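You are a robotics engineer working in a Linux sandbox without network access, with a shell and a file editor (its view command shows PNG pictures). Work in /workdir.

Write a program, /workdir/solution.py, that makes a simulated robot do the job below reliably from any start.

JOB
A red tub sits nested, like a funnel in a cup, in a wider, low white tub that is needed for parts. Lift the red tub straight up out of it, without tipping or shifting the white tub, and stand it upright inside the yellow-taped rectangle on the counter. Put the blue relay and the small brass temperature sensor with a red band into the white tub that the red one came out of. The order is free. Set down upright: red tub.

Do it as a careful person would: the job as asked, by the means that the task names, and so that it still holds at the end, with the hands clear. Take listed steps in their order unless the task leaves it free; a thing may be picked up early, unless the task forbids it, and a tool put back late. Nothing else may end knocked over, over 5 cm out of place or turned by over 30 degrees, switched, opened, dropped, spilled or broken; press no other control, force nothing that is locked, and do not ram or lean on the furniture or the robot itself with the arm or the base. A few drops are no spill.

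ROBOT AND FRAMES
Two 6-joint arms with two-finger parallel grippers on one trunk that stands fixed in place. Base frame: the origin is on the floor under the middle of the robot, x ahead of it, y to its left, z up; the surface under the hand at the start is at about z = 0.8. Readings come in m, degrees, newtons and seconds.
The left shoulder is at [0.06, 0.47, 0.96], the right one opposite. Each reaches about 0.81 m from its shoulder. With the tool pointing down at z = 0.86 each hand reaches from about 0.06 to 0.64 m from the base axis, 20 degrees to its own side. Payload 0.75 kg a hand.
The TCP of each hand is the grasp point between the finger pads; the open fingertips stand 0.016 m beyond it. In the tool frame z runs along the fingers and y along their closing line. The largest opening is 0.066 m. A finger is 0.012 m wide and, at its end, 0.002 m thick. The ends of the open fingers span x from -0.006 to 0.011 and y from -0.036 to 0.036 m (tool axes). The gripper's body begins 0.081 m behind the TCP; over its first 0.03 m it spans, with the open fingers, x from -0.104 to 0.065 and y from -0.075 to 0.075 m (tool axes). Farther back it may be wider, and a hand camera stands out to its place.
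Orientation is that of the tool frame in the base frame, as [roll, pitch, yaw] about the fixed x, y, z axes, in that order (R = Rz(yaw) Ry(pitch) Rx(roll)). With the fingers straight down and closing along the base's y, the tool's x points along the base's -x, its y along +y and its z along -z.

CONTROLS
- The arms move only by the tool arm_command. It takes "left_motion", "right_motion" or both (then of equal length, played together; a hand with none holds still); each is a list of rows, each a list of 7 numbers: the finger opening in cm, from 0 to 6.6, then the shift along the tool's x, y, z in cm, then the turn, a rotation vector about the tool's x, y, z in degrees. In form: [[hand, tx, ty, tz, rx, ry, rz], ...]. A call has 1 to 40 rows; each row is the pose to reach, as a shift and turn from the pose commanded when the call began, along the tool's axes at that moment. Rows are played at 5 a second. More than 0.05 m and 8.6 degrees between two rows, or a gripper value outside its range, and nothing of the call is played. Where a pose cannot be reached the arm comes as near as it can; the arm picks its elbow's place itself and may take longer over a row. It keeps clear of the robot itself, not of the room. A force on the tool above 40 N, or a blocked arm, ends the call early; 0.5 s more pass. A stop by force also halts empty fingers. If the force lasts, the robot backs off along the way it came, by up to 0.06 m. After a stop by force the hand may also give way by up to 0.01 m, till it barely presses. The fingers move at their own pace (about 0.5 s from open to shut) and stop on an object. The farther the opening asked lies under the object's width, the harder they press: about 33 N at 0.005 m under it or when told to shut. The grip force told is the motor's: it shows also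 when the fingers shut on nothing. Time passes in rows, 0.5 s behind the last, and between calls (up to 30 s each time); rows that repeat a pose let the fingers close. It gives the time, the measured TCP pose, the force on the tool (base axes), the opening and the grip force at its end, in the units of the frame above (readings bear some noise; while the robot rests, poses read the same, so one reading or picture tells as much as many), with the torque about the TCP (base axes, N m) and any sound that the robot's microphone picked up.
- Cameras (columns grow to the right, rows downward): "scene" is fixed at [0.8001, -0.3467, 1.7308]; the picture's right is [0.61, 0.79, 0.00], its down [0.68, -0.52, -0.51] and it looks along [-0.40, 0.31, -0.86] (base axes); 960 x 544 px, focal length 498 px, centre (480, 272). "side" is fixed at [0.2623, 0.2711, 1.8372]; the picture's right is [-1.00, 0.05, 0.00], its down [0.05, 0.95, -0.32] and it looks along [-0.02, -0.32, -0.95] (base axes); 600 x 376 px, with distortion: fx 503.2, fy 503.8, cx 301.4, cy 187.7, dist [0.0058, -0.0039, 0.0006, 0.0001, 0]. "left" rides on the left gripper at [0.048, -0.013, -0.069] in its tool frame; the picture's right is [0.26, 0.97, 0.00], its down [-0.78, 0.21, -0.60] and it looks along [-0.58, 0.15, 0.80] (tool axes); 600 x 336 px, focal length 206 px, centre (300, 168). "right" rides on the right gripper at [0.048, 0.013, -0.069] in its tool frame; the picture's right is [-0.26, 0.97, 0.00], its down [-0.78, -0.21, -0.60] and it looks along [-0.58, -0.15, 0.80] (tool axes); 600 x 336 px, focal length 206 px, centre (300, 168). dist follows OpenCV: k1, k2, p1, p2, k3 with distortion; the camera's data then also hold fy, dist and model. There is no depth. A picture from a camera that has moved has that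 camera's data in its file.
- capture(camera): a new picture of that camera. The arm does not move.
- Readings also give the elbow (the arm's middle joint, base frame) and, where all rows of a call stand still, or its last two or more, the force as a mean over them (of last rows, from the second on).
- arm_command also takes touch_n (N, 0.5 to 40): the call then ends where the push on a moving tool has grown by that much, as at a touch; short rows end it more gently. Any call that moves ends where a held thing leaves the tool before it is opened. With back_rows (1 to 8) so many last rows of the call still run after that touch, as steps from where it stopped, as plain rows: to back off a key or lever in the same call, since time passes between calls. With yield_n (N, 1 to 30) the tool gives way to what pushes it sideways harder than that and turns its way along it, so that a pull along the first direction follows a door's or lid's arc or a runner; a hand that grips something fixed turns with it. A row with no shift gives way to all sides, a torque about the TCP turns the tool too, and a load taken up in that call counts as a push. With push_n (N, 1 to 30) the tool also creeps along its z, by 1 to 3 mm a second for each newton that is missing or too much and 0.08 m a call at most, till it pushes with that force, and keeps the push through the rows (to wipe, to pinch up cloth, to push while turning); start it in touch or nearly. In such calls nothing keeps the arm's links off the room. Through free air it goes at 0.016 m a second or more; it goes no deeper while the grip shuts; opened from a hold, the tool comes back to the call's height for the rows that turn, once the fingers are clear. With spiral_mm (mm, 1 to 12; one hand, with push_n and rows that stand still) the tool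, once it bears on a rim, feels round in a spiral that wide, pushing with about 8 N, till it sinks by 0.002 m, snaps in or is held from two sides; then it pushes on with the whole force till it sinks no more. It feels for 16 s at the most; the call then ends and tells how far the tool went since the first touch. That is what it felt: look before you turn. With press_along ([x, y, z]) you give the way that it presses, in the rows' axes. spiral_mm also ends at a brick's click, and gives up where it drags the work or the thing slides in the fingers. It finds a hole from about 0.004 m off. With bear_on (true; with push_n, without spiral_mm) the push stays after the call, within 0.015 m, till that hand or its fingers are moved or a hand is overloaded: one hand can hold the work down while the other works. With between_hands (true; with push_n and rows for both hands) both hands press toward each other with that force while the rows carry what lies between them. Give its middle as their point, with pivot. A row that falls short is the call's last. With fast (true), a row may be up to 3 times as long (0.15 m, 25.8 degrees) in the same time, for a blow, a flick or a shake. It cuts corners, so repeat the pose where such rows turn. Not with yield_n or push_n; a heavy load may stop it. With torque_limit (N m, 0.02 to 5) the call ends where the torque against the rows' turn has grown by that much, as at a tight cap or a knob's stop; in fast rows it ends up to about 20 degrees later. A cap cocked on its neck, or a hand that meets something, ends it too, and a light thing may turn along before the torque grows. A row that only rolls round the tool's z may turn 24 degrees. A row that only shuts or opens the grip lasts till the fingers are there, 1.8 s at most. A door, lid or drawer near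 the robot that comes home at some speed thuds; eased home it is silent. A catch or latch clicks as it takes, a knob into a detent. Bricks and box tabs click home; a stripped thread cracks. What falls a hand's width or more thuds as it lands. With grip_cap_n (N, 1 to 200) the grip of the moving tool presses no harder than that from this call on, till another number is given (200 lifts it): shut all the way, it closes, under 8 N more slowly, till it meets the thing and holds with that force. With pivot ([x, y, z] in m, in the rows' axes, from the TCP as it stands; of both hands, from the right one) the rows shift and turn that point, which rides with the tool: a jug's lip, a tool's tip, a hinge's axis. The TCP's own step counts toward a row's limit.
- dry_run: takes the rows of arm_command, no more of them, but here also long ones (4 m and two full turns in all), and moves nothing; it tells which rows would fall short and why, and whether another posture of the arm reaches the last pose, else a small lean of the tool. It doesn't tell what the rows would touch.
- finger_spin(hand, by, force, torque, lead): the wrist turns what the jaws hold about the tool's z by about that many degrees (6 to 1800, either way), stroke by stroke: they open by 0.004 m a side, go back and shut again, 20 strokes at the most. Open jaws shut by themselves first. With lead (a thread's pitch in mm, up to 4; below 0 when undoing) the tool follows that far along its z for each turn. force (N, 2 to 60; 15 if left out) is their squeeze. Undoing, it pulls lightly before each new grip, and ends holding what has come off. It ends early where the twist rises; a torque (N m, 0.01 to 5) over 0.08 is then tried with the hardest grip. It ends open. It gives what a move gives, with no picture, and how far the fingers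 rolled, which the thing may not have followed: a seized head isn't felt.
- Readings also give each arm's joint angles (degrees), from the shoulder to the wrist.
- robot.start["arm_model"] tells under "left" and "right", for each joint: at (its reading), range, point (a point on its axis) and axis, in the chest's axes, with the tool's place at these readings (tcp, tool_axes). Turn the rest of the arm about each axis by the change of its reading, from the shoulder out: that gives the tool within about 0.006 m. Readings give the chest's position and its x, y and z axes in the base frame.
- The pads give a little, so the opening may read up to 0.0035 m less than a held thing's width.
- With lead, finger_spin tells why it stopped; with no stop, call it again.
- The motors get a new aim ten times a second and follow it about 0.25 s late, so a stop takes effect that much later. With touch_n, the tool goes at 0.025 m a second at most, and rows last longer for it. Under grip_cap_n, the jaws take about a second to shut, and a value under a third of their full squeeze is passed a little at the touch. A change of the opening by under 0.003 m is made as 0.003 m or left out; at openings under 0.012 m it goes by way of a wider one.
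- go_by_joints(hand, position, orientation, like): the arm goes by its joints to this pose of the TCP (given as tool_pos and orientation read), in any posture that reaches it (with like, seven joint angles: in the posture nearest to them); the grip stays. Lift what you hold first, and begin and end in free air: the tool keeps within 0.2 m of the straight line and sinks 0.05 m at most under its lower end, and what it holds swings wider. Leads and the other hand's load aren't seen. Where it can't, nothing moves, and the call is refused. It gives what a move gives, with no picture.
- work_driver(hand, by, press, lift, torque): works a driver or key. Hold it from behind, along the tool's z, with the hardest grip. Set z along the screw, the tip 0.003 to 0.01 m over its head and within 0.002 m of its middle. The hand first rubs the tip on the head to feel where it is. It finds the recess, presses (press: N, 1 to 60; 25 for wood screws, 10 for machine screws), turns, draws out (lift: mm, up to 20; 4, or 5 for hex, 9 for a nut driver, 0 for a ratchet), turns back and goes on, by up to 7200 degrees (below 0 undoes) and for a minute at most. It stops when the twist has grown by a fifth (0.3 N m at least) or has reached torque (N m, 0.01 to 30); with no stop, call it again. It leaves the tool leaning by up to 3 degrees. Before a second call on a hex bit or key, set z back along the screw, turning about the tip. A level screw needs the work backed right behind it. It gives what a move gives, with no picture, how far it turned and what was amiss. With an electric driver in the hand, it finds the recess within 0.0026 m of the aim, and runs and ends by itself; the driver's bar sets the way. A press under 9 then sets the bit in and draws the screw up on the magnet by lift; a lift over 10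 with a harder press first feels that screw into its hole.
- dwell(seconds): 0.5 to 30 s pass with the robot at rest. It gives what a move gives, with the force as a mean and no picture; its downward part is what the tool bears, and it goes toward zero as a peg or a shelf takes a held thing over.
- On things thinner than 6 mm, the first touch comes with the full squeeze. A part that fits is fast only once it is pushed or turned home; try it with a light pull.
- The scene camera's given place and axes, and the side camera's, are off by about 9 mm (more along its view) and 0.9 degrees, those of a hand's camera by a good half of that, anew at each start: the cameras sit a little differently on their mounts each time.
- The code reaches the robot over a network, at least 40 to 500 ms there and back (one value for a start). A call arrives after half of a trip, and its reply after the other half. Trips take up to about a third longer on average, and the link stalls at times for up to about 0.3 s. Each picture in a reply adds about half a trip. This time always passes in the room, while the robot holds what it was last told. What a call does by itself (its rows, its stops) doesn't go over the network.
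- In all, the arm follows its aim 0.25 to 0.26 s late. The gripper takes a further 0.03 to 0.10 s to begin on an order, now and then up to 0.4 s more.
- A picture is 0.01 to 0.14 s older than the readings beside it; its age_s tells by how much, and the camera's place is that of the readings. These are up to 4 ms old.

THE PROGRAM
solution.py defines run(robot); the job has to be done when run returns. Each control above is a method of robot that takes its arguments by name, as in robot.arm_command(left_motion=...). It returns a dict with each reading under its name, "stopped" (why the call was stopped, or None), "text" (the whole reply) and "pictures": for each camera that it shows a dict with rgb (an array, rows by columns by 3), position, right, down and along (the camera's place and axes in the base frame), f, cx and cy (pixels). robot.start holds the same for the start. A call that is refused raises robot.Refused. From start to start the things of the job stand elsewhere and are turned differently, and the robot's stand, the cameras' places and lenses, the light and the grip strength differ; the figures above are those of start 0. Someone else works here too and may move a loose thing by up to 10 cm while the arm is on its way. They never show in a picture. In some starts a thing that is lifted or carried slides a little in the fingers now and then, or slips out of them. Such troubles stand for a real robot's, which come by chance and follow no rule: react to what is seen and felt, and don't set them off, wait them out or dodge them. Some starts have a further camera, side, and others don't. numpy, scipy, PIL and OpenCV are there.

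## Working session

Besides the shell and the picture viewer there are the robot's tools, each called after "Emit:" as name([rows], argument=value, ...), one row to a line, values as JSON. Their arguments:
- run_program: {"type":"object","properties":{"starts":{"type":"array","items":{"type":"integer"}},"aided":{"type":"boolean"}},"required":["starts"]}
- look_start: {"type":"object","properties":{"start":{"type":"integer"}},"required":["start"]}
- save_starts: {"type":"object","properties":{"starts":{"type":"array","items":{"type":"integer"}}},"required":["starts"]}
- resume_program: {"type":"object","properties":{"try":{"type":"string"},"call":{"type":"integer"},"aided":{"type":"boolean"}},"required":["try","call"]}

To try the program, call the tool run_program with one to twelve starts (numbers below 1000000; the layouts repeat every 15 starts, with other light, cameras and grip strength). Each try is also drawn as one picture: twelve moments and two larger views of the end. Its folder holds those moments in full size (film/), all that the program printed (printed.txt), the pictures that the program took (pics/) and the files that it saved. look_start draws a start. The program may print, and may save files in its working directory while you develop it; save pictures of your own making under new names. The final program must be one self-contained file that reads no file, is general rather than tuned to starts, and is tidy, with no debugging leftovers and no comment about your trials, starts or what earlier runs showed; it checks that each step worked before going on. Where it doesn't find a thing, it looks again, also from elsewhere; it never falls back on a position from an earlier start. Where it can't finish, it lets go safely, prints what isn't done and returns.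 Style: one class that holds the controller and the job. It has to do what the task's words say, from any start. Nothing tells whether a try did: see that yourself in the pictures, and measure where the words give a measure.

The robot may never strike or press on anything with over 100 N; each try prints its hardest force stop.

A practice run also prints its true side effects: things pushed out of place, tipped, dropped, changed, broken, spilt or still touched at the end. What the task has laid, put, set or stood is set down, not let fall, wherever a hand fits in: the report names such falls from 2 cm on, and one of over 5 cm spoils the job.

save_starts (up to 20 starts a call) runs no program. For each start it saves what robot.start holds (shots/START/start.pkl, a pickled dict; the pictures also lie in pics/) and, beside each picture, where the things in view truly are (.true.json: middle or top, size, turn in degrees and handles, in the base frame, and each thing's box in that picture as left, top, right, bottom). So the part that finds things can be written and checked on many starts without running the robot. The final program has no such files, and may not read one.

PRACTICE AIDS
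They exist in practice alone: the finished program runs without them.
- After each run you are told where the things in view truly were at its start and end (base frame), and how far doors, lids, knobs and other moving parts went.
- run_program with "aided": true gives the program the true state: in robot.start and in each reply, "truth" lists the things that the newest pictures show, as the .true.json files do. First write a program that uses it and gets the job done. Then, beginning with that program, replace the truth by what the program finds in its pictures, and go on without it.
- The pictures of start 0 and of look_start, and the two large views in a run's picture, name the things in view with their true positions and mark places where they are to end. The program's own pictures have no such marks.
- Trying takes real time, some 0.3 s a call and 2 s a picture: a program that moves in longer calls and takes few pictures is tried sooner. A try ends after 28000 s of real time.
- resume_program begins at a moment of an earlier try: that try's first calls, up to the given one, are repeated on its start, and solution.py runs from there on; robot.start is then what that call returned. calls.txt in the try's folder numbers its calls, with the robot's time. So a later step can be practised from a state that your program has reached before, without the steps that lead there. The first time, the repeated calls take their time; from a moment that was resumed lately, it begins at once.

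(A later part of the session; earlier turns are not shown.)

Emit:
run_program(starts=[225,226,227,228,229,230,231,232])

```text
start 225: the program ran to its end; ended at 380 s after 166 calls; force stops 0; side effects: none; picture: runs/033_start225/film.png
truly, at the start (base frame, m): tub of nuts middle [0.4, -0.1, 0.846], turned -90.0 degrees; packing area top [0.545, -0.26, 0.8], turned -90.0 degrees; relay middle [0.225, 0.055, 0.813], turned 82.0 degrees; plastic tub middle [0.4, -0.1, 0.833], turned -90.0 degrees; temperature sensor middle [0.428, 0.167, 0.809], turned 3.0 degrees; control module M 52 middle [0.535, 0.05, 0.813], turned -84.0 degrees; cable lug middle [0.522, 0.229, 0.815], turned 172.0 degrees; cable lug middle [0.518, 0.239, 0.807], turned 96.0 degrees; cable lug middle [0.51, 0.254, 0.811], turned -95.0 degrees; cable lug middle [0.529, 0.236, 0.807], turned 95.0 degrees; cable lug middle [0.511, 0.26, 0.808], turned -27.0 degrees; cable lug middle [0.539, 0.229, 0.811], turned 127.0 degrees; cable lug middle [0.525, 0.283, 0.812], turned 69.0 degrees; relay middle [0.595, -0.093, 0.813], turned -70.0 degrees; cable lug middle [0.536, 0.267, 0.807], turned -44.0 degrees; cable lug middle [0.565, 0.243, 0.81], turned 58.0 degrees
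truly, at the end (base frame, m): tub of nuts middle [0.546, -0.258, 0.843], turned -113.0 degrees; packing area top [0.545, -0.26, 0.8], turned -90.0 degrees; relay middle [0.397, -0.103, 0.817], turned 137.0 degrees; plastic tub middle [0.404, -0.102, 0.834], turned -90.0 degrees; temperature sensor middle [0.427, -0.113, 0.813], turned -31.0 degrees; right catch middle [0.224, 0.614, 0.83], turned to 110.0 degrees (shut 0.0, open 110.0); organiser lid middle [0.452, 0.687, 0.884], turned to 147.0 degrees (shut 0.0, open 140.0); open organiser middle [0.31, 0.688, 0.821], turned -90.0 degrees; goods-in pad middle [0.545, -0.47, 0.804], turned 180.0 degrees; organiser lid middle [0.612, 0.477, 0.845], turned to -0.0 degrees (shut 0.0, open 140.0); cable lug middle [0.525, 0.283, 0.812], turned 69.0 degrees; cable lug middle [0.51, 0.254, 0.811], turned -95.0 degrees; spare organiser middle [0.613, 0.477, 0.821], turned -82.0 degrees; cable lug middle [0.516, 0.252, 0.804], turned -139.0 degrees; cable lug middle [0.565, 0.273, 0.806], turned -7.0 degrees; cable lug middle [0.518, 0.239, 0.807], turned 96.0 degrees
truly, parts that move: right catch turns from 0 (shut) to 110 (open) degrees: 110 at the start, 110 to 110 on the way, 110 at the end; organiser lid turns from 0 (shut) to 140 (open) degrees: 147 at the start, 147 to 147 on the way, 147 at the end; organiser lid turns from 0 (shut) to 140 (open) degrees: -0 at the start, -0 to -0 on the way, -0 at the end; left catch turns from 0 (shut) to 110 (open) degrees: 110 at the start, 0 to 110 on the way, 0 at the end; mailer tab turns from 0 (shut) to 150 (open) degrees: 0 at the start, 0 to 0 on the way, 0 at the end; mailer tuck flap turns from -17 (shut) to 90 (open) degrees: 0.5 at the start, 0.5 to 0.5 on the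 way, 0.5 at the end; organiser lid turns from 0 (shut) to 140 (open) degrees: 147 at the start, 147 to 147 on the way, 147 at the end; mailer lid turns from 0 (shut) to 125 (open) degrees: -0 at the start, -0 to -0 on the way, -0 at the end
Done.

start 226: the program ran to its end; ended at 427 s after 181 calls; force stops 0; side effects: none; picture: runs/033_start226/film.png
truly, at the start (base frame, m): tub of nuts middle [0.5, -0.1, 0.846], turned -90.0 degrees; packing area top [0.645, -0.26, 0.8], turned -90.0 degrees; relay middle [0.386, -0.099, 0.813], turned 41.0 degrees; plastic tub middle [0.5, -0.1, 0.833], turned -90.0 degrees; temperature sensor middle [0.47, 0.1, 0.809], turned -138.0 degrees; relay middle [0.695, -0.093, 0.813], turned -70.0 degrees; control module M 52 middle [0.635, 0.05, 0.813], turned -84.0 degrees
truly, at the end (base frame, m): tub of nuts middle [0.624, -0.317, 0.843], turned -115.0 degrees; packing area top [0.645, -0.26, 0.8], turned -90.0 degrees; relay middle [0.499, -0.084, 0.817], turned -47.0 degrees; plastic tub middle [0.5, -0.1, 0.834], turned -90.0 degrees; temperature sensor middle [0.512, -0.109, 0.813], turned 118.0 degrees; right catch middle [0.325, 0.614, 0.83], turned to 110.0 degrees (shut 0.0, open 110.0); open organiser middle [0.41, 0.688, 0.821], turned -90.0 degrees; organiser lid middle [0.552, 0.687, 0.884], turned to 147.0 degrees (shut 0.0, open 140.0); left catch middle [0.326, 0.764, 0.83], turned to 110.0 degrees (shut 0.0, open 110.0); left catch middle [0.627, 0.541, 0.844], turned to 0.0 degrees (shut 0.0, open 110.0); right catch middle [0.648, 0.392, 0.844], turned to 0.0 degrees (shut 0.0, open 110.0); goods-in pad middle [0.645, -0.47, 0.804], turned 180.0 degrees; cable lug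 middle [0.612, 0.26, 0.808], turned -27.0 degrees; cable lug middle [0.625, 0.283, 0.812], turned 69.0 degrees; cable lug middle [0.61, 0.254, 0.811], turned -95.0 degrees
truly, parts that move: right catch turns from 0 (shut) to 110 (open) degrees: 110 at the start, 110 to 110 on the way, 110 at the end; organiser lid turns from 0 (shut) to 140 (open) degrees: 147 at the start, 147 to 147 on the way, 147 at the end; left catch turns from 0 (shut) to 110 (open) degrees: 110 at the start, 110 to 110 on the way, 110 at the end; left catch turns from 0 (shut) to 110 (open) degrees: 0 at the start, 0 to 0 on the way, 0 at the end; right catch turns from 0 (shut) to 110 (open) degrees: 0 at the start, 0 to 0 on the way, 0 at the end; organiser lid turns from 0 (shut) to 140 (open) degrees: -0 at the start, -0 to -0 on the way, -0 at the end; organiser lid turns from 0 (shut) to 140 (open) degrees: 147 at the start, 147 to 147 on the way, 147 at the end; mailer tab turns from 0 (shut) to 150 (open) degrees: 0 at the start, 0 to 0 on the way, 0 at the end
Setback: the temperature sensor is out of sight.
Done.

start 227: the program ran to its end; ended at 501 s after 216 calls; force stops 0; side effects: none; picture: runs/033_start227/film.png
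truly, at the start (base frame, m): tub of nuts middle [0.45, -0.1, 0.846], turned -90.0 degrees; packing area top [0.595, -0.26, 0.8], turned -90.0 degrees; relay middle [0.429, 0.139, 0.813], turned 99.0 degrees; plastic tub middle [0.45, -0.1, 0.833], turned -90.0 degrees; temperature sensor middle [0.306, 0.024, 0.809], turned 107.0 degrees; control module M 52 middle [0.585, 0.05, 0.813], turned -84.0 degrees; cable lug middle [0.572, 0.229, 0.815], turned 172.0 degrees; cable lug middle [0.568, 0.239, 0.807], turned 96.0 degrees; cable lug middle [0.56, 0.254, 0.811], turned -95.0 degrees; cable lug middle [0.561, 0.26, 0.808], turned -27.0 degrees; cable lug middle [0.579, 0.236, 0.807], turned 95.0 degrees; cable lug middle [0.589, 0.229, 0.811], turned 127.0 degrees; cable lug middle [0.575, 0.283, 0.812], turned 69.0 degrees; relay middle [0.645, -0.093, 0.813], turned -70.0 degrees; cable lug middle [0.586, 0.267, 0.807], turned -44.0 degrees; cable lug middle [0.615, 0.243, 0.81], turned 58.0 degrees
truly, at the end (base frame, m): tub of nuts middle [0.596, -0.263, 0.843], turned -115.0 degrees; packing area top [0.595, -0.26, 0.8], turned -90.0 degrees; relay middle [0.439, -0.094, 0.817], turned -44.0 degrees; plastic tub middle [0.45, -0.1, 0.834], turned -90.0 degrees; temperature sensor middle [0.46, -0.115, 0.813], turned 142.0 degrees; right catch middle [0.274, 0.614, 0.83], turned to 110.0 degrees (shut 0.0, open 110.0); open organiser middle [0.36, 0.688, 0.821], turned -90.0 degrees; organiser lid middle [0.502, 0.687, 0.884], turned to 147.0 degrees (shut 0.0, open 140.0); left catch middle [0.577, 0.541, 0.844], turned to 0.0 degrees (shut 0.0, open 110.0); right catch middle [0.598, 0.392, 0.844], turned to 0.0 degrees (shut 0.0, open 110.0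); goods-in pad middle [0.595, -0.47, 0.804], turned 180.0 degrees; cable lug middle [0.575, 0.283, 0.812], turned 69.0 degrees; cable lug middle [0.561, 0.26, 0.808], turned -27.0 degrees; cable lug middle [0.56, 0.254, 0.811], turned -95.0 degrees; organiser lid middle [0.662, 0.477, 0.845], turned to -0.0 degrees (shut 0.0, open 140.0); cable lug middle [0.586, 0.267, 0.807], turned -44.0 degrees
truly, parts that move: right catch turns from 0 (shut) to 110 (open) degrees: 110 at the start, 110 to 110 on the way, 110 at the end; organiser lid turns from 0 (shut) to 140 (open) degrees: 147 at the start, 147 to 147 on the way, 147 at the end; left catch turns from 0 (shut) to 110 (open) degrees: 0 at the start, 0 to 0 on the way, 0 at the end; right catch turns from 0 (shut) to 110 (open) degrees: 0 at the start, 0 to 0 on the way, 0 at the end; left catch turns from 0 (shut) to 110 (open) degrees: 110 at the start, 110 to 110 on the way, 110 at the end; organiser lid turns from 0 (shut) to 140 (open) degrees: -0 at the start, -0 to -0 on the way, -0 at the end; left catch turns from 0 (shut) to 110 (open) degrees: 0 at the start, 0 to 0 on the way, 0 at the end; mailer tab turns from 0 (shut) to 150 (open) degrees: 0 at the start, 0 to 0 on the way, 0 at the end
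Setback: the blue relay slipped out of the left hand.
Setback: the fingers did not get round the blue relay.
Done.

start 228: the program ran to its end; ended at 586 s after 231 calls; force stops 0; side effects: none; picture: runs/033_start228/film.png
truly, at the start (base frame, m): tub of nuts middle [0.5, -0.1, 0.846], turned -90.0 degrees; packing area top [0.645, -0.26, 0.8], turned -90.0 degrees; relay middle [0.398, 0.109, 0.813], turned -96.0 degrees; plastic tub middle [0.5, -0.1, 0.833], turned -90.0 degrees; temperature sensor middle [0.551, 0.033, 0.809], turned 136.0 degrees; control module M 52 middle [0.635, 0.05, 0.813], turned -84.0 degrees; relay middle [0.695, -0.093, 0.813], turned -70.0 degrees; cable lug middle [0.622, 0.229, 0.815], turned 172.0 degrees
truly, at the end (base frame, m): tub of nuts middle [0.622, -0.288, 0.843], turned -109.0 degrees; packing area top [0.645, -0.26, 0.8], turned -90.0 degrees; relay middle [0.495, -0.086, 0.817], turned -57.0 degrees; plastic tub middle [0.499, -0.099, 0.834], turned -91.0 degrees; temperature sensor middle [0.51, -0.111, 0.813], turned 127.0 degrees; right catch middle [0.324, 0.614, 0.83], turned to 110.0 degrees (shut 0.0, open 110.0); open organiser middle [0.41, 0.688, 0.821], turned -90.0 degrees; organiser lid middle [0.552, 0.687, 0.884], turned to 147.0 degrees (shut 0.0, open 140.0); left catch middle [0.627, 0.541, 0.844], turned to 0.0 degrees (shut 0.0, open 110.0); right catch middle [0.648, 0.392, 0.844], turned to 0.0 degrees (shut 0.0, open 110.0); goods-in pad middle [0.645, -0.47, 0.804], turned 180.0 degrees; cable lug middle [0.611, 0.26, 0.808], turned -27.0 degrees; cable lug middle [0.625, 0.283, 0.812], turned 69.0 degrees; cable lug middle [0.61, 0.254, 0.811],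 turned -95.0 degrees; cable lug middle [0.636, 0.267, 0.807], turned -44.0 degrees; organiser lid middle [0.712, 0.477, 0.845], turned to -0.0 degrees (shut 0.0, open 140.0)
truly, parts that move: right catch turns from 0 (shut) to 110 (open) degrees: 110 at the start, 110 to 110 on the way, 110 at the end; organiser lid turns from 0 (shut) to 140 (open) degrees: 147 at the start, 147 to 147 on the way, 147 at the end; left catch turns from 0 (shut) to 110 (open) degrees: 0 at the start, 0 to 0 on the way, 0 at the end; right catch turns from 0 (shut) to 110 (open) degrees: 0 at the start, 0 to 0 on the way, 0 at the end; organiser lid turns from 0 (shut) to 140 (open) degrees: -0 at the start, -0 to -0 on the way, -0 at the end; organiser lid turns from 0 (shut) to 140 (open) degrees: 147 at the start, 147 to 147 on the way, 147 at the end; mailer tab turns from 0 (shut) to 150 (open) degrees: 0 at the start, 0 to 0 on the way, 0 at the end; mailer tuck flap turns from -17 (shut) to 90 (open) degrees: 0.5 at the start, 0.5 to 0.5 on the way, 0.5 at the end
Setback: the temperature sensor slipped out of the left hand.
Done.

start 229: the program ran to its end; ended at 365 s after 164 calls; force stops 0; side effects: none; picture: runs/033_start229/film.png
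truly, at the start (base frame, m): tub of nuts middle [0.4, -0.1, 0.846], turned -90.0 degrees; packing area top [0.545, -0.26, 0.8], turned -90.0 degrees; relay middle [0.364, 0.0, 0.813], turned 31.0 degrees; plastic tub middle [0.4, -0.1, 0.833], turned -90.0 degrees; temperature sensor middle [0.462, 0.014, 0.809], turned -24.0 degrees; control module M 52 middle [0.535, 0.05, 0.813], turned -84.0 degrees; cable lug middle [0.522, 0.229, 0.815], turned 172.0 degrees; cable lug middle [0.518, 0.239, 0.807], turned 96.0 degrees; cable lug middle [0.51, 0.254, 0.811], turned -95.0 degrees; cable lug middle [0.529, 0.236, 0.807], turned 95.0 degrees; cable lug middle [0.511, 0.26, 0.808], turned -27.0 degrees; cable lug middle [0.539, 0.229, 0.811], turned 127.0 degrees; cable lug middle [0.516, 0.252, 0.804], turned -139.0 degrees; relay middle [0.595, -0.093, 0.813], turned -70.0 degrees; cable lug middle [0.525, 0.283, 0.812], turned 69.0 degrees; cable lug middle [0.565, 0.243, 0.81], turned 58.0 degrees
truly, at the end (base frame, m): tub of nuts middle [0.546, -0.262, 0.843], turned -114.0 degrees; packing area top [0.545, -0.26, 0.8], turned -90.0 degrees; relay middle [0.393, -0.088, 0.817], turned -35.0 degrees; plastic tub middle [0.4, -0.1, 0.834], turned -91.0 degrees; temperature sensor middle [0.416, -0.107, 0.813], turned -41.0 degrees; right catch middle [0.224, 0.614, 0.83], turned to 110.0 degrees (shut 0.0, open 110.0); left catch middle [0.527, 0.541, 0.844], turned to 0.0 degrees (shut 0.0, open 110.0); organiser lid middle [0.452, 0.687, 0.884], turned to 147.0 degrees (shut 0.0, open 140.0); right catch middle [0.548, 0.392, 0.844], turned to 0.0 degrees (shut 0.0, open 110.0); open organiser middle [0.31, 0.688, 0.821], turned -90.0 degrees;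 goods-in pad middle [0.545, -0.47, 0.804], turned 180.0 degrees; organiser lid middle [0.612, 0.477, 0.845], turned to -0.0 degrees (shut 0.0, open 140.0); cable lug middle [0.525, 0.283, 0.812], turned 69.0 degrees; cable lug middle [0.511, 0.26, 0.808], turned -27.0 degrees; cable lug middle [0.51, 0.254, 0.811], turned -95.0 degrees; spare organiser middle [0.613, 0.477, 0.821], turned -82.0 degrees
truly, parts that move: right catch turns from 0 (shut) to 110 (open) degrees: 110 at the start, 110 to 110 on the way, 110 at the end; left catch turns from 0 (shut) to 110 (open) degrees: 0 at the start, 0 to 0 on the way, 0 at the end; organiser lid turns from 0 (shut) to 140 (open) degrees: 147 at the start, 147 to 147 on the way, 147 at the end; right catch turns from 0 (shut) to 110 (open) degrees: 0 at the start, 0 to 0 on the way, 0 at the end; organiser lid turns from 0 (shut) to 140 (open) degrees: -0 at the start, -0 to -0 on the way, -0 at the end; left catch turns from 0 (shut) to 110 (open) degrees: 110 at the start, 110 to 110 on the way, 110 at the end; left catch turns from 0 (shut) to 110 (open) degrees: 0 at the start, 0 to 0 on the way, 0 at the end; mailer tab turns from 0 (shut) to 150 (open) degrees: 0 at the start, 0 to 0 on the way, 0 at the end
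Done.

start 230: the program ran to its end; ended at 495 s after 192 calls; force stops 0; side effects: none; picture: runs/033_start230/film.png
truly, at the start (base frame, m): tub of nuts middle [0.4, -0.1, 0.846], turned -90.0 degrees; packing area top [0.545, -0.26, 0.8], turned -90.0 degrees; relay middle [0.317, -0.074, 0.813], turned 144.0 degrees; plastic tub middle [0.4, -0.1, 0.833], turned -90.0 degrees; temperature sensor middle [0.397, 0.166, 0.809], turned 99.0 degrees; control module M 52 middle [0.535, 0.05, 0.813], turned -84.0 degrees; relay middle [0.595, -0.093, 0.813], turned -70.0 degrees; cable lug middle [0.522, 0.229, 0.815], turned 172.0 degrees; cable lug middle [0.518, 0.239, 0.807], turned 96.0 degrees; cable lug middle [0.529, 0.236, 0.807], turned 95.0 degrees; cable lug middle [0.51, 0.254, 0.811], turned -95.0 degrees; cable lug middle [0.511, 0.26, 0.808], turned -27.0 degrees; cable lug middle [0.539, 0.229, 0.811], turned 127.0 degrees; cable lug middle [0.516, 0.252, 0.804], turned -139.0 degrees; cable lug middle [0.546, 0.233, 0.804], turned -63.0 degrees; cable lug middle [0.525, 0.283, 0.812], turned 69.0 degrees
truly, at the end (base frame, m): tub of nuts middle [0.549, -0.258, 0.843], turned -110.0 degrees; packing area top [0.545, -0.26, 0.8], turned -90.0 degrees; relay middle [0.4, -0.106, 0.817], turned 135.0 degrees; plastic tub middle [0.407, -0.106, 0.834], turned -89.0 degrees; temperature sensor middle [0.429, -0.12, 0.813], turned 149.0 degrees; left catch middle [0.527, 0.541, 0.844], turned to 0.0 degrees (shut 0.0, open 110.0); organiser lid middle [0.452, 0.687, 0.884], turned to 147.0 degrees (shut 0.0, open 140.0); right catch middle [0.548, 0.392, 0.844], turned to 0.0 degrees (shut 0.0, open 110.0);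 open organiser middle [0.31, 0.688, 0.821], turned -90.0 degrees; goods-in pad middle [0.545, -0.47, 0.804], turned 180.0 degrees; organiser lid middle [0.612, 0.477, 0.845], turned to -0.0 degrees (shut 0.0, open 140.0); cable lug middle [0.525, 0.283, 0.812], turned 69.0 degrees; cable lug middle [0.511, 0.26, 0.808], turned -27.0 degrees; cable lug middle [0.51, 0.254, 0.811], turned -95.0 degrees; spare organiser middle [0.613, 0.477, 0.821], turned -82.0 degrees; cable lug middle [0.536, 0.267, 0.807], turned -44.0 degrees
truly, parts that move: organiser lid turns from 0 (shut) to 140 (open) degrees: 147 at the start, 147 to 147 on the way, 147 at the end; left catch turns from 0 (shut) to 110 (open) degrees: 0 at the start, 0 to 0 on the way, 0 at the end; right catch turns from 0 (shut) to 110 (open) degrees: 0 at the start, 0 to 0 on the way, 0 at the end; organiser lid turns from 0 (shut) to 140 (open) degrees: -0 at the start, -0 to -0 on the way, -0 at the end; mailer tab turns from 0 (shut) to 150 (open) degrees: 0 at the start, 0 to 0 on the way, 0 at the end; mailer tuck flap turns from -17 (shut) to 90 (open) degrees: 0.5 at the start, 0.5 to 0.5 on the way, 0.5 at the end; organiser lid turns from 0 (shut) to 140 (open) degrees: 147 at the start, 147 to 147 on the way, 147 at the end; mailer lid turns from 0 (shut) to 125 (open) degrees: -0 at the start, -0 to -0 on the way, -0 at the end
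Setback: the blue relay slipped out of the right hand.
Done.

start 231: the program ran to its end; ended at 315 s after 126 calls; force stops 0; side effects: none; picture: runs/033_start231/film.png
truly, at the start (base frame, m): tub of nuts middle [0.4, -0.15, 0.846], turned -90.0 degrees; packing area top [0.545, -0.31, 0.8], turned -90.0 degrees; relay middle [0.223, -0.103, 0.813], turned 6.0 degrees; plastic tub middle [0.4, -0.15, 0.833], turned -90.0 degrees; temperature sensor middle [0.356, -0.004, 0.809], turned 32.0 degrees; control module M 52 middle [0.535, 0.0, 0.813], turned -84.0 degrees; cable lug middle [0.522, 0.179, 0.815], turned 172.0 degrees; cable lug middle [0.518, 0.189, 0.807], turned 96.0 degrees; cable lug middle [0.51, 0.204, 0.811], turned -95.0 degrees; cable lug middle [0.512, 0.21, 0.808], turned -27.0 degrees; cable lug middle [0.529, 0.186, 0.807], turned 95.0 degrees; cable lug middle [0.539, 0.179, 0.811], turned 127.0 degrees; cable lug middle [0.516, 0.202, 0.804], turned -139.0 degrees; cable lug middle [0.525, 0.233, 0.812], turned 69.0 degrees; relay middle [0.595, -0.143, 0.813], turned -70.0 degrees; cable lug middle [0.536, 0.217, 0.807], turned -44.0 degrees
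truly, at the end (base frame, m): tub of nuts middle [0.546, -0.311, 0.843], turned -114.0 degrees; packing area top [0.545, -0.31, 0.8], turned -90.0 degrees; relay middle [0.39, -0.154, 0.817], turned -40.0 degrees; plastic tub middle [0.4, -0.15, 0.834], turned -90.0 degrees; temperature sensor middle [0.42, -0.16, 0.813], turned -44.0 degrees; organiser lid middle [0.452, 0.637, 0.884], turned to 147.0 degrees (shut 0.0, open 140.0); open organiser middle [0.31, 0.638, 0.821], turned -90.0 degrees; right catch middle [0.548, 0.342, 0.844], turned to 0.0 degrees (shut 0.0, open 110.0); goods-in pad middle [0.545, -0.52, 0.804], turned 180.0 degrees; organiser lid middle [0.612, 0.427, 0.845], turned to -0.0 degrees (shut 0.0, open 140.0); spare organiser middle [0.613, 0.427, 0.821], turned -82.0 degrees; cable lug middle [0.525, 0.233, 0.812], turned 69.0 degrees; cable lug middle [0.512, 0.21, 0.808], turned -27.0 degrees; cable lug middle [0.51, 0.204, 0.811], turned -95.0 degrees; mailer tab middle [0.672, -0.52, 0.85], turned to 0.0 degrees (shut 0.0, open 150.0); cable lug middle [0.536, 0.217, 0.807], turned -44.0 degrees
truly, parts that move: organiser lid turns from 0 (shut) to 140 (open) degrees: 147 at the start, 147 to 147 on the way, 147 at the end; right catch turns from 0 (shut) to 110 (open) degrees: 0 at the start, 0 to 0 on the way, 0 at the end; organiser lid turns from 0 (shut) to 140 (open) degrees: -0 at the start, -0 to -0 on the way, -0 at the end; mailer tab turns from 0 (shut) to 150 (open) degrees: 0 at the start, 0 to 0 on the way, 0 at the end; mailer tuck flap turns from -17 (shut) to 90 (open) degrees: 0.5 at the start, 0.5 to 0.5 on the way, 0.5 at the end; mailer left dust flap turns from -11 (shut) to 85 (open) degrees: 0.6 at the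 start, 0.6 to 0.6 on the way, 0.6 at the end; mailer lid turns from 0 (shut) to 125 (open) degrees: -0 at the start, -0 to -0 on the way, -0 at the end; mailer right dust flap turns from -11 (shut) to 85 (open) degrees: 0.6 at the start, 0.6 to 0.6 on the way, 0.6 at the end
Done.

start 232: the program ran to its end; ended at 411 s after 177 calls; force stops 0; side effects: none; picture: runs/033_start232/film.png
truly, at the start (base frame, m): tub of nuts middle [0.4, -0.1, 0.846], turned -90.0 degrees; packing area top [0.545, -0.26, 0.8], turned -90.0 degrees; relay middle [0.388, 0.052, 0.813], turned -129.0 degrees; plastic tub middle [0.4, -0.1, 0.833], turned -90.0 degrees; temperature sensor middle [0.398, 0.123, 0.809], turned 62.0 degrees; control module M 52 middle [0.535, 0.05, 0.813], turned -84.0 degrees; relay middle [0.595, -0.093, 0.813], turned -70.0 degrees; cable lug middle [0.522, 0.229, 0.815], turned 172.0 degrees; cable lug middle [0.518, 0.239, 0.807], turned 96.0 degrees; cable lug middle [0.51, 0.254, 0.811], turned -95.0 degrees; cable lug middle [0.529, 0.236, 0.807], turned 95.0 degrees; cable lug middle [0.512, 0.26, 0.808], turned -27.0 degrees; cable lug middle [0.539, 0.229, 0.811], turned 127.0 degrees; cable lug middle [0.516, 0.252, 0.804], turned -139.0 degrees; weighing tub middle [0.69, -0.2, 0.843], turned -90.0 degrees; cable lug middle [0.525, 0.283, 0.812], turned 69.0 degrees
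truly, at the end (base frame, m): tub of nuts middle [0.545, -0.26, 0.843], turned -110.0 degrees; packing area top [0.545, -0.26, 0.8], turned -90.0 degrees; relay middle [0.38, -0.098, 0.817], turned 170.0 degrees; plastic tub middle [0.399, -0.1, 0.834], turned -90.0 degrees; temperature sensor middle [0.418, -0.112, 0.813], turned 140.0 degrees; right catch middle [0.225, 0.614, 0.83], turned to 110.0 degrees (shut 0.0, open 110.0); left catch middle [0.527, 0.541, 0.844], turned to 0.0 degrees (shut 0.0, open 110.0); organiser lid middle [0.452, 0.687, 0.884], turned to 147.0 degrees (shut 0.0, open 140.0); open organiser middle [0.31, 0.688, 0.821], turned -90.0 degrees; right catch middle [0.548, 0.392, 0.844], turned to 0.0 degrees (shut 0.0, open 110.0); goods-in pad middle [0.545, -0.47, 0.804], turned 180.0 degrees; organiser lid middle [0.612, 0.477, 0.845], turned to -0.0 degrees (shut 0.0, open 140.0); cable lug middle [0.525, 0.283, 0.812], turned 69.0 degrees; cable lug middle [0.512, 0.26, 0.808], turned -27.0 degrees; cable lug middle [0.51, 0.254, 0.811], turned -95.0 degrees; cable lug middle [0.536, 0.267, 0.807], turned -44.0 degrees
truly, parts that move: right catch turns from 0 (shut) to 110 (open) degrees: 110 at the start, 110 to 110 on the way, 110 at the end; left catch turns from 0 (shut) to 110 (open) degrees: 0 at the start, 0 to 0 on the way, 0 at the end; organiser lid turns from 0 (shut) to 140 (open) degrees: 147 at the start, 147 to 147 on the way, 147 at the end; right catch turns from 0 (shut) to 110 (open) degrees: 0 at the start, 0 to 0 on the way, 0 at the end; organiser lid turns from 0 (shut) to 140 (open) degrees: -0 at the start, -0 to -0 on the way, -0 at the end; mailer tab turns from 0 (shut) to 150 (open) degrees: 0 at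 the start, 0 to 0 on the way, 0 at the end; mailer tuck flap turns from -17 (shut) to 90 (open) degrees: 0.5 at the start, 0.5 to 0.5 on the way, 0.5 at the end; organiser lid turns from 0 (shut) to 140 (open) degrees: 147 at the start, 147 to 147 on the way, 147 at the end
Setback: the blue relay is out of sight.
Done.
```

Emit:
run_program(starts=[233,234,235,236,237,238,239])

```text
start 233: the program ran to its end; ended at 376 s after 163 calls; force stops 0; side effects: none; picture: runs/034_start233/film.png
truly, at the start (base frame, m): tub of nuts middle [0.45, -0.1, 0.846], turned -90.0 degrees; packing area top [0.595, -0.26, 0.8], turned -90.0 degrees; relay middle [0.301, 0.008, 0.813], turned -69.0 degrees; plastic tub middle [0.45, -0.1, 0.833], turned -90.0 degrees; temperature sensor middle [0.481, 0.116, 0.809], turned -164.0 degrees; relay middle [0.645, -0.093, 0.813], turned -70.0 degrees; control module M 52 middle [0.585, 0.05, 0.813], turned -84.0 degrees; goods-in pad middle [0.595, -0.47, 0.804], turned 180.0 degrees; cable lug middle [0.572, 0.228, 0.815], turned 172.0 degrees; cable lug middle [0.568, 0.239, 0.807], turned 96.0 degrees; cable lug middle [0.56, 0.254, 0.811], turned -95.0 degrees; cable lug middle [0.562, 0.26, 0.808], turned -27.0 degrees; cable lug middle [0.579, 0.236, 0.807], turned 95.0 degrees; weighing tub middle [0.74, -0.2, 0.843], turned -90.0 degrees; cable lug middle [0.589, 0.229, 0.811], turned 127.0 degrees; cable lug middle [0.575, 0.283, 0.812], turned 69.0 degrees
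truly, at the end (base frame, m): tub of nuts middle [0.596, -0.26, 0.843], turned -112.0 degrees; packing area top [0.595, -0.26, 0.8], turned -90.0 degrees; relay middle [0.447, -0.091, 0.817], turned -46.0 degrees; plastic tub middle [0.449, -0.1, 0.834], turned -91.0 degrees; temperature sensor middle [0.459, -0.118, 0.813], turned 137.0 degrees; organiser lid middle [0.502, 0.687, 0.884], turned to 147.0 degrees (shut 0.0, open 140.0); open organiser middle [0.36, 0.688, 0.821], turned -90.0 degrees; left catch middle [0.577, 0.541, 0.844], turned to 0.0 degrees (shut 0.0, open 110.0); right catch middle [0.598, 0.392, 0.844], turned to 0.0 degrees (shut 0.0, open 110.0); goods-in pad middle [0.595, -0.47, 0.804], turned 180.0 degrees; organiser lid middle [0.662, 0.477, 0.845], turned to -0.0 degrees (shut 0.0, open 140.0); cable lug middle [0.575, 0.283, 0.812], turned 69.0 degrees; cable lug middle [0.562, 0.26, 0.808], turned -27.0 degrees; cable lug middle [0.56, 0.254, 0.811], turned -95.0 degrees; cable lug middle [0.586, 0.267, 0.807], turned -44.0 degrees; spare organiser middle [0.663, 0.477, 0.821], turned -82.0 degrees
truly, parts that move: right catch turns from 0 (shut) to 110 (open) degrees: 110 at the start, 110 to 110 on the way, 110 at the end; organiser lid turns from 0 (shut) to 140 (open) degrees: 147 at the start, 147 to 147 on the way, 147 at the end; left catch turns from 0 (shut) to 110 (open) degrees: 0 at the start, 0 to 0 on the way, 0 at the end; right catch turns from 0 (shut) to 110 (open) degrees: 0 at the start, 0 to 0 on the way, 0 at the end; left catch turns from 0 (shut) to 110 (open) degrees: 110 at the start, 110 to 110 on the way, 110 at the end; organiser lid turns from 0 (shut) to 140 (open) degrees: -0 at the start, -0 to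 -0 on the way, -0 at the end; left catch turns from 0 (shut) to 110 (open) degrees: 0 at the start, 0 to 0 on the way, 0 at the end; mailer tab turns from 0 (shut) to 150 (open) degrees: 0 at the start, 0 to 0 on the way, 0 at the end
Done.

start 234: the program ran to its end; ended at 631 s after 253 calls; force stops 0; side effects: none; picture: runs/034_start234/film.png
truly, at the start (base frame, m): tub of nuts middle [0.45, -0.1, 0.846], turned -90.0 degrees; packing area top [0.595, -0.26, 0.8], turned -90.0 degrees; relay middle [0.342, 0.099, 0.813], turned 7.0 degrees; plastic tub middle [0.45, -0.1, 0.833], turned -90.0 degrees; temperature sensor middle [0.501, 0.032, 0.809], turned -175.0 degrees; control module M 52 middle [0.585, 0.05, 0.813], turned -84.0 degrees; relay middle [0.645, -0.093, 0.813], turned -70.0 degrees; cable lug middle [0.572, 0.229, 0.815], turned 172.0 degrees; cable lug middle [0.568, 0.239, 0.807], turned 96.0 degrees; cable lug middle [0.56, 0.254, 0.811], turned -95.0 degrees; cable lug middle [0.561, 0.26, 0.808], turned -27.0 degrees; cable lug middle [0.579, 0.236, 0.807], turned 95.0 degrees; cable lug middle [0.589, 0.229, 0.811], turned 127.0 degrees; cable lug middle [0.566, 0.252, 0.804], turned -139.0 degrees; cable lug middle [0.575, 0.283, 0.812], turned 69.0 degrees; cable lug middle [0.596, 0.233, 0.804], turned -63.0 degrees
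truly, at the end (base frame, m): tub of nuts middle [0.594, -0.259, 0.843], turned -110.0 degrees; packing area top [0.595, -0.26, 0.8], turned -90.0 degrees; relay middle [0.439, -0.084, 0.817], turned 125.0 degrees; plastic tub middle [0.45, -0.099, 0.834], turned -90.0 degrees; temperature sensor middle [0.458, -0.109, 0.813], turned -44.0 degrees; right catch middle [0.274, 0.614, 0.83], turned to 110.0 degrees (shut 0.0, open 110.0); open organiser middle [0.36, 0.688, 0.821], turned -90.0 degrees; organiser lid middle [0.502, 0.687, 0.884], turned to 147.0 degrees (shut 0.0, open 140.0); left catch middle [0.577, 0.541, 0.844], turned to 0.0 degrees (shut 0.0, open 110.0); right catch middle [0.598, 0.392, 0.844], turned to 0.0 degrees (shut 0.0, open 110.0); goods-in pad middle [0.595, -0.47, 0.804], turned 180.0 degrees; cable lug middle [0.575, 0.283, 0.812], turned 69.0 degrees; cable lug middle [0.561, 0.26, 0.808], turned -27.0 degrees; cable lug middle [0.56, 0.254, 0.811], turned -95.0 degrees; organiser lid middle [0.662, 0.477, 0.845], turned to -0.0 degrees (shut 0.0, open 140.0); cable lug middle [0.586, 0.267, 0.807], turned -44.0 degrees
truly, parts that move: right catch turns from 0 (shut) to 110 (open) degrees: 110 at the start, 110 to 110 on the way, 110 at the end; organiser lid turns from 0 (shut) to 140 (open) degrees: 147 at the start, 147 to 147 on the way, 147 at the end; left catch turns from 0 (shut) to 110 (open) degrees: 0 at the start, 0 to 0 on the way, 0 at the end; right catch turns from 0 (shut) to 110 (open) degrees: 0 at the start, 0 to 0 on the way, 0 at the end; organiser lid turns from 0 (shut) to 140 (open) degrees: -0 at the start, -0 to -0 on the way, -0 at the end; mailer tab turns from 0 (shut) to 150 (open) degrees: 0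 at the start, 0 to 0 on the way, 0 at the end; mailer tuck flap turns from -17 (shut) to 90 (open) degrees: 0.5 at the start, 0.5 to 0.5 on the way, 0.5 at the end; organiser lid turns from 0 (shut) to 140 (open) degrees: 147 at the start, 147 to 147 on the way, 147 at the end
Setback: the red tub slid in the fingers.
Setback: the temperature sensor slipped out of the left hand.
Setback: the temperature sensor slipped out of the right hand.
Done.

start 235: the program ran to its end; ended at 269 s after 127 calls; force stops 0; side effects: none; picture: runs/034_start235/film.png
truly, at the start (base frame, m): tub of nuts middle [0.4, -0.1, 0.846], turned -90.0 degrees; packing area top [0.545, -0.26, 0.8], turned -90.0 degrees; relay middle [0.245, 0.023, 0.813], turned -85.0 degrees; plastic tub middle [0.4, -0.1, 0.833], turned -90.0 degrees; temperature sensor middle [0.28, 0.119, 0.809], turned 142.0 degrees; control module M 52 middle [0.535, 0.05, 0.813], turned -84.0 degrees; cable lug middle [0.522, 0.229, 0.815], turned 172.0 degrees; cable lug middle [0.518, 0.239, 0.807], turned 96.0 degrees; cable lug middle [0.51, 0.254, 0.811], turned -95.0 degrees; cable lug middle [0.512, 0.26, 0.808], turned -27.0 degrees; cable lug middle [0.529, 0.236, 0.807], turned 95.0 degrees; cable lug middle [0.539, 0.229, 0.811], turned 127.0 degrees; cable lug middle [0.516, 0.252, 0.804], turned -139.0 degrees; cable lug middle [0.525, 0.283, 0.812], turned 69.0 degrees; cable lug middle [0.546, 0.233, 0.804], turned -63.0 degrees; cable lug middle [0.536, 0.267, 0.807], turned -44.0 degrees
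truly, at the end (base frame, m): tub of nuts middle [0.546, -0.26, 0.843], turned -109.0 degrees; packing area top [0.545, -0.26, 0.8], turned -90.0 degrees; relay middle [0.392, -0.09, 0.817], turned -42.0 degrees; plastic tub middle [0.399, -0.1, 0.834], turned -90.0 degrees; temperature sensor middle [0.407, -0.113, 0.813], turned 127.0 degrees; right catch middle [0.225, 0.614, 0.83], turned to 110.0 degrees (shut 0.0, open 110.0); left catch middle [0.527, 0.541, 0.844], turned to 0.0 degrees (shut 0.0, open 110.0); organiser lid middle [0.452, 0.687, 0.884], turned to 147.0 degrees (shut 0.0, open 140.0); right catch middle [0.548, 0.392, 0.844], turned to 0.0 degrees (shut 0.0, open 110.0); open organiser middle [0.31, 0.688, 0.821], turned -90.0 degrees; goods-in pad middle [0.545, -0.47, 0.804], turned 180.0 degrees; organiser lid middle [0.612, 0.477, 0.845], turned to -0.0 degrees (shut 0.0, open 140.0); cable lug middle [0.525, 0.283, 0.812], turned 69.0 degrees; cable lug middle [0.512, 0.26, 0.808], turned -27.0 degrees; cable lug middle [0.51, 0.254, 0.811], turned -95.0 degrees; spare organiser middle [0.613, 0.477, 0.821], turned -82.0 degrees
truly, parts that move: left catch turns from 0 (shut) to 110 (open) degrees: 0 at the start, 0 to 0 on the way, 0 at the end; organiser lid turns from 0 (shut) to 140 (open) degrees: 147 at the start, 147 to 147 on the way, 147 at the end; right catch turns from 0 (shut) to 110 (open) degrees: 0 at the start, 0 to 110 on the way, 110 at the end; organiser lid turns from 0 (shut) to 140 (open) degrees: -0 at the start, -0 to -0 on the way, -0 at the end; left catch turns from 0 (shut) to 110 (open) degrees: 110 at the start, 110 to 110 on the way, 110 at the end; right catch turns from 0 (shut) to 110 (open) degrees: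 110 at the start, 110 to 110 on the way, 110 at the end; left catch turns from 0 (shut) to 110 (open) degrees: 0 at the start, 0 to 0 on the way, 0 at the end; right catch turns from 0 (shut) to 110 (open) degrees: 0 at the start, 0 to 0 on the way, 0 at the end
Done.

start 236: the program ran to its end; ended at 560 s after 229 calls; force stops 0; side effects: none; picture: runs/034_start236/film.png
truly, at the start (base frame, m): tub of nuts middle [0.45, -0.15, 0.846], turned -90.0 degrees; packing area top [0.595, -0.31, 0.8], turned -90.0 degrees; relay middle [0.358, -0.108, 0.813], turned 78.0 degrees; plastic tub middle [0.45, -0.15, 0.833], turned -90.0 degrees; temperature sensor middle [0.336, 0.053, 0.809], turned -160.0 degrees; control module M 52 middle [0.585, 0.0, 0.813], turned -84.0 degrees; cable lug middle [0.572, 0.179, 0.815], turned 172.0 degrees; cable lug middle [0.568, 0.189, 0.807], turned 96.0 degrees; cable lug middle [0.56, 0.204, 0.811], turned -95.0 degrees; cable lug middle [0.561, 0.21, 0.808], turned -27.0 degrees; cable lug middle [0.579, 0.186, 0.807], turned 95.0 degrees; cable lug middle [0.566, 0.202, 0.804], turned -139.0 degrees; cable lug middle [0.589, 0.179, 0.811], turned 127.0 degrees; cable lug middle [0.575, 0.233, 0.812], turned 69.0 degrees; relay middle [0.645, -0.143, 0.813], turned -70.0 degrees; cable lug middle [0.596, 0.183, 0.804], turned -63.0 degrees
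truly, at the end (base frame, m): tub of nuts middle [0.596, -0.309, 0.843], turned -108.0 degrees; packing area top [0.595, -0.31, 0.8], turned -90.0 degrees; relay middle [0.453, -0.154, 0.817], turned 71.0 degrees; plastic tub middle [0.455, -0.156, 0.834], turned -87.0 degrees; temperature sensor middle [0.472, -0.177, 0.813], turned -44.0 degrees; right catch middle [0.274, 0.564, 0.83], turned to 110.0 degrees (shut 0.0, open 110.0); open organiser middle [0.36, 0.638, 0.821], turned -90.0 degrees; organiser lid middle [0.502, 0.637, 0.884], turned to 147.0 degrees (shut 0.0, open 140.0); left catch middle [0.275, 0.714, 0.83], turned to 110.0 degrees (shut 0.0, open 110.0); left catch middle [0.577, 0.491, 0.844], turned to 0.0 degrees (shut 0.0, open 110.0); right catch middle [0.598, 0.342, 0.844], turned to 0.0 degrees (shut 0.0, open 110.0); goods-in pad middle [0.595, -0.52, 0.804], turned 180.0 degrees; organiser lid middle [0.662, 0.427, 0.845], turned to -0.0 degrees (shut 0.0, open 140.0); spare organiser middle [0.663, 0.427, 0.821], turned -82.0 degrees; cable lug middle [0.575, 0.233, 0.812], turned 69.0 degrees; cable lug middle [0.561, 0.21, 0.808], turned -27.0 degrees
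truly, parts that move: right catch turns from 0 (shut) to 110 (open) degrees: 110 at the start, 110 to 110 on the way, 110 at the end; organiser lid turns from 0 (shut) to 140 (open) degrees: 147 at the start, 147 to 147 on the way, 147 at the end; left catch turns from 0 (shut) to 110 (open) degrees: 110 at the start, 110 to 110 on the way, 110 at the end; left catch turns from 0 (shut) to 110 (open) degrees: 0 at the start, 0 to 0 on the way, 0 at the end; right catch turns from 0 (shut) to 110 (open) degrees: 0 at the start, 0 to 0 on the way, 0 at the end; organiser lid turns from 0 (shut) to 140 (open) degrees: -0 at the start, -0 to -0 on the way, -0 at the end; mailer tab turns from 0 (shut) to 150 (open) degrees: 0 at the start, 0 to 0 on the way, 0 at the end; organiser lid turns from 0 (shut) to 140 (open) degrees: 147 at the start, 147 to 147 on the way, 147 at the end
Setback: the red tub slid in the fingers.
Setback: the temperature sensor slipped out of the right hand.
Setback: the blue relay slipped out of the right hand.
Setback: the blue relay slipped out of the right hand.
Done.

start 237: the program ran to its end; ended at 606 s after 242 calls; force stops 0; side effects: none; picture: runs/034_start237/film.png
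truly, at the start (base frame, m): tub of nuts middle [0.4, -0.1, 0.846], turned -90.0 degrees; packing area top [0.545, -0.26, 0.8], turned -90.0 degrees; relay middle [0.341, 0.043, 0.813], turned -112.0 degrees; plastic tub middle [0.4, -0.1, 0.833], turned -90.0 degrees; temperature sensor middle [0.372, 0.109, 0.809], turned 64.0 degrees; control module M 52 middle [0.535, 0.05, 0.813], turned -84.0 degrees; cable lug middle [0.522, 0.229, 0.815], turned 172.0 degrees; cable lug middle [0.518, 0.239, 0.807], turned 96.0 degrees; cable lug middle [0.51, 0.254, 0.811], turned -95.0 degrees; cable lug middle [0.512, 0.26, 0.808], turned -27.0 degrees; cable lug middle [0.529, 0.236, 0.807], turned 95.0 degrees; cable lug middle [0.539, 0.229, 0.811], turned 127.0 degrees; cable lug middle [0.516, 0.252, 0.804], turned -139.0 degrees; cable lug middle [0.525, 0.283, 0.812], turned 69.0 degrees; cable lug middle [0.546, 0.233, 0.804], turned -63.0 degrees; cable lug middle [0.536, 0.267, 0.807], turned -44.0 degrees
truly, at the end (base frame, m): tub of nuts middle [0.546, -0.26, 0.843], turned -112.0 degrees; packing area top [0.545, -0.26, 0.8], turned -90.0 degrees; relay middle [0.393, -0.092, 0.817], turned 135.0 degrees; plastic tub middle [0.4, -0.1, 0.834], turned -90.0 degrees; temperature sensor middle [0.417, -0.112, 0.813], turned 133.0 degrees; right catch middle [0.225, 0.614, 0.83], turned to 110.0 degrees (shut 0.0, open 110.0); left catch middle [0.527, 0.541, 0.844], turned to 0.0 degrees (shut 0.0, open 110.0); organiser lid middle [0.452, 0.687, 0.884], turned to 147.0 degrees (shut 0.0, open 140.0); right catch middle [0.548, 0.392, 0.844], turned to 0.0 degrees (shut 0.0, open 110.0); open organiser middle [0.31, 0.688, 0.821], turned -90.0 degrees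; goods-in pad middle [0.545, -0.47, 0.804], turned 180.0 degrees; organiser lid middle [0.612, 0.477, 0.845], turned to -0.0 degrees (shut 0.0, open 140.0); cable lug middle [0.525, 0.283, 0.812], turned 69.0 degrees; cable lug middle [0.512, 0.26, 0.808], turned -27.0 degrees; cable lug middle [0.51, 0.254, 0.811], turned -95.0 degrees; cable lug middle [0.536, 0.267, 0.807], turned -44.0 degrees
truly, parts that move: right catch turns from 0 (shut) to 110 (open) degrees: 110 at the start, 110 to 110 on the way, 110 at the end; left catch turns from 0 (shut) to 110 (open) degrees: 0 at the start, 0 to 0 on the way, 0 at the end; organiser lid turns from 0 (shut) to 140 (open) degrees: 147 at the start, 147 to 147 on the way, 147 at the end; right catch turns from 0 (shut) to 110 (open) degrees: 0 at the start, 0 to 0 on the way, 0 at the end; organiser lid turns from 0 (shut) to 140 (open) degrees: -0 at the start, -0 to -0 on the way, -0 at the end; mailer tab turns from 0 (shut) to 150 (open) degrees: 0 at the start, 0 to 0 on the way, 0 at the end; mailer tuck flap turns from -17 (shut) to 90 (open) degrees: 0.5 at the start, 0.5 to 0.5 on the way, 0.5 at the end; organiser lid turns from 0 (shut) to 140 (open) degrees: 147 at the start, 147 to 147 on the way, 147 at the end
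Setback: the blue relay slipped out of the right hand.
Setback: the blue relay is out of sight.
Setback: the fingers did not get round the blue relay.
Done.

start 238: the program ran to its end; ended at 360 s after 149 calls; force stops 0; side effects: none; picture: runs/034_start238/film.png
truly, at the start (base frame, m): tub of nuts middle [0.45, -0.1, 0.846], turned -90.0 degrees; packing area top [0.595, -0.26, 0.8], turned -90.0 degrees; relay middle [0.293, 0.051, 0.813], turned -65.0 degrees; plastic tub middle [0.45, -0.1, 0.833], turned -90.0 degrees; temperature sensor middle [0.325, 0.102, 0.809], turned -77.0 degrees; control module M 52 middle [0.585, 0.05, 0.813], turned -84.0 degrees; cable lug middle [0.572, 0.229, 0.815], turned 172.0 degrees; cable lug middle [0.568, 0.239, 0.807], turned 96.0 degrees; cable lug middle [0.56, 0.254, 0.811], turned -95.0 degrees; cable lug middle [0.561, 0.26, 0.808], turned -27.0 degrees; cable lug middle [0.579, 0.236, 0.807], turned 95.0 degrees; cable lug middle [0.589, 0.229, 0.811], turned 127.0 degrees; cable lug middle [0.566, 0.252, 0.804], turned -139.0 degrees; cable lug middle [0.575, 0.283, 0.812], turned 69.0 degrees; cable lug middle [0.596, 0.233, 0.804], turned -63.0 degrees; cable lug middle [0.586, 0.267, 0.807], turned -44.0 degrees
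truly, at the end (base frame, m): tub of nuts middle [0.596, -0.259, 0.843], turned -110.0 degrees; packing area top [0.595, -0.26, 0.8], turned -90.0 degrees; relay middle [0.441, -0.098, 0.817], turned -48.0 degrees; plastic tub middle [0.45, -0.1, 0.834], turned -90.0 degrees; temperature sensor middle [0.467, -0.106, 0.813], turned -30.0 degrees; organiser lid middle [0.502, 0.687, 0.884], turned to 147.0 degrees (shut 0.0, open 140.0); open organiser middle [0.36, 0.688, 0.821], turned -90.0 degrees; left catch middle [0.577, 0.541, 0.844], turned to 0.0 degrees (shut 0.0, open 110.0); right catch middle [0.598, 0.392, 0.844], turned to 0.0 degrees (shut 0.0, open 110.0); goods-in pad middle [0.595, -0.47, 0.804], turned 180.0 degrees; organiser lid middle [0.662, 0.477, 0.845], turned to -0.0 degrees (shut 0.0, open 140.0); cable lug middle [0.575, 0.283, 0.812], turned 69.0 degrees; cable lug middle [0.561, 0.26, 0.808], turned -27.0 degrees; cable lug middle [0.56, 0.254, 0.811], turned -95.0 degrees; cable lug middle [0.586, 0.267, 0.807], turned -44.0 degrees; cable lug middle [0.566, 0.252, 0.804], turned -139.0 degrees
truly, parts that move: organiser lid turns from 0 (shut) to 140 (open) degrees: 147 at the start, 147 to 147 on the way, 147 at the end; left catch turns from 0 (shut) to 110 (open) degrees: 0 at the start, 0 to 0 on the way, 0 at the end; right catch turns from 0 (shut) to 110 (open) degrees: 0 at the start, 0 to 0 on the way, 0 at the end; organiser lid turns from 0 (shut) to 140 (open) degrees: -0 at the start, -0 to -0 on the way, -0 at the end; mailer tab turns from 0 (shut) to 150 (open) degrees: 0 at the start, 0 to 0 on the way, 0 at the end; mailer tuck flap turns from -17 (shut) to 90 (open) degrees: 0.5 at the start, 0.5 to 0.5 on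 the way, 0.5 at the end; organiser lid turns from 0 (shut) to 140 (open) degrees: 147 at the start, 147 to 147 on the way, 147 at the end; mailer left dust flap turns from -11 (shut) to 85 (open) degrees: 0.6 at the start, 0.6 to 0.6 on the way, 0.6 at the end
Done.

start 239: the program ran to its end; ended at 298 s after 134 calls; force stops 0; side effects: none; picture: runs/034_start239/film.png
truly, at the start (base frame, m): tub of nuts middle [0.5, -0.15, 0.846], turned -90.0 degrees; packing area top [0.645, -0.31, 0.8], turned -90.0 degrees; relay middle [0.42, -0.094, 0.813], turned -87.0 degrees; plastic tub middle [0.5, -0.15, 0.833], turned -90.0 degrees; temperature sensor middle [0.539, 0.026, 0.809], turned -51.0 degrees; control module M 52 middle [0.635, 0.0, 0.813], turned -84.0 degrees; cable lug middle [0.612, 0.21, 0.808], turned -27.0 degrees; cable lug middle [0.61, 0.204, 0.811], turned -95.0 degrees; cable lug middle [0.618, 0.189, 0.807], turned 96.0 degrees; cable lug middle [0.622, 0.178, 0.815], turned 172.0 degrees; cable lug middle [0.629, 0.186, 0.807], turned 95.0 degrees; cable lug middle [0.625, 0.233, 0.812], turned 69.0 degrees; cable lug middle [0.639, 0.179, 0.811], turned 127.0 degrees
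truly, at the end (base frame, m): tub of nuts middle [0.624, -0.31, 0.843], turned -112.0 degrees; packing area top [0.645, -0.31, 0.8], turned -90.0 degrees; relay middle [0.499, -0.141, 0.817], turned -86.0 degrees; plastic tub middle [0.501, -0.151, 0.834], turned -89.0 degrees; temperature sensor middle [0.495, -0.166, 0.813], turned -60.0 degrees; right catch middle [0.325, 0.564, 0.83], turned to 110.0 degrees (shut 0.0, open 110.0); open organiser middle [0.41, 0.638, 0.821], turned -90.0 degrees; organiser lid middle [0.552, 0.637, 0.884], turned to 147.0 degrees (shut 0.0, open 140.0); left catch middle [0.627, 0.491, 0.844], turned to 0.0 degrees (shut 0.0, open 110.0); right catch middle [0.648, 0.342, 0.844], turned to 0.0 degrees (shut 0.0, open 110.0); goods-in pad middle [0.645, -0.52, 0.804], turned 180.0 degrees
truly, parts that move: right catch turns from 0 (shut) to 110 (open) degrees: 110 at the start, 110 to 110 on the way, 110 at the end; organiser lid turns from 0 (shut) to 140 (open) degrees: 147 at the start, 147 to 147 on the way, 147 at the end; left catch turns from 0 (shut) to 110 (open) degrees: 0 at the start, 0 to 0 on the way, 0 at the end; right catch turns from 0 (shut) to 110 (open) degrees: 0 at the start, 0 to 0 on the way, 0 at the end; mailer tuck flap turns from -17 (shut) to 90 (open) degrees: 0.5 at the start, 0.5 to 0.5 on the way, 0.5 at the end; mailer tab turns from 0 (shut) to 150 (open) degrees: 0 at the start, 0 to 0 on the way, 0 at the end; right catch turns from 0 (shut) to 110 (open) degrees: 110 at the start, 110 to 110 on the way, 110 at the end; mailer left dust flap turns from -11 (shut) to 85 (open) degrees: 0.6 at the start, 0.6 to 0.6 on the way, 0.6 at the end
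Done.
```

```bash
cd /workdir && python - <<'EOF'
import glob,cv2,numpy as np,os
fs=sorted(glob.glob('runs/033_start230/pics/*right.png'))[7:37]
ims=[]
for f in fs:
    im=cv2.resize(cv2.imread(f),(380,213),interpolation=cv2.INTER_AREA); cv2.putText(im,os.path.basename(f)[:3],(4,16),0,0.55,(0,255,0),1); ims.append(im)
while len(ims)%5: ims.append(np.zeros_like(ims[0]))
cv2.imwrite('pics/sheet2.png',np.vstack([np.hstack(ims[i:i+5]) for i in range(0,len(ims),5)]))
EOF
```

```text
(no output)
```

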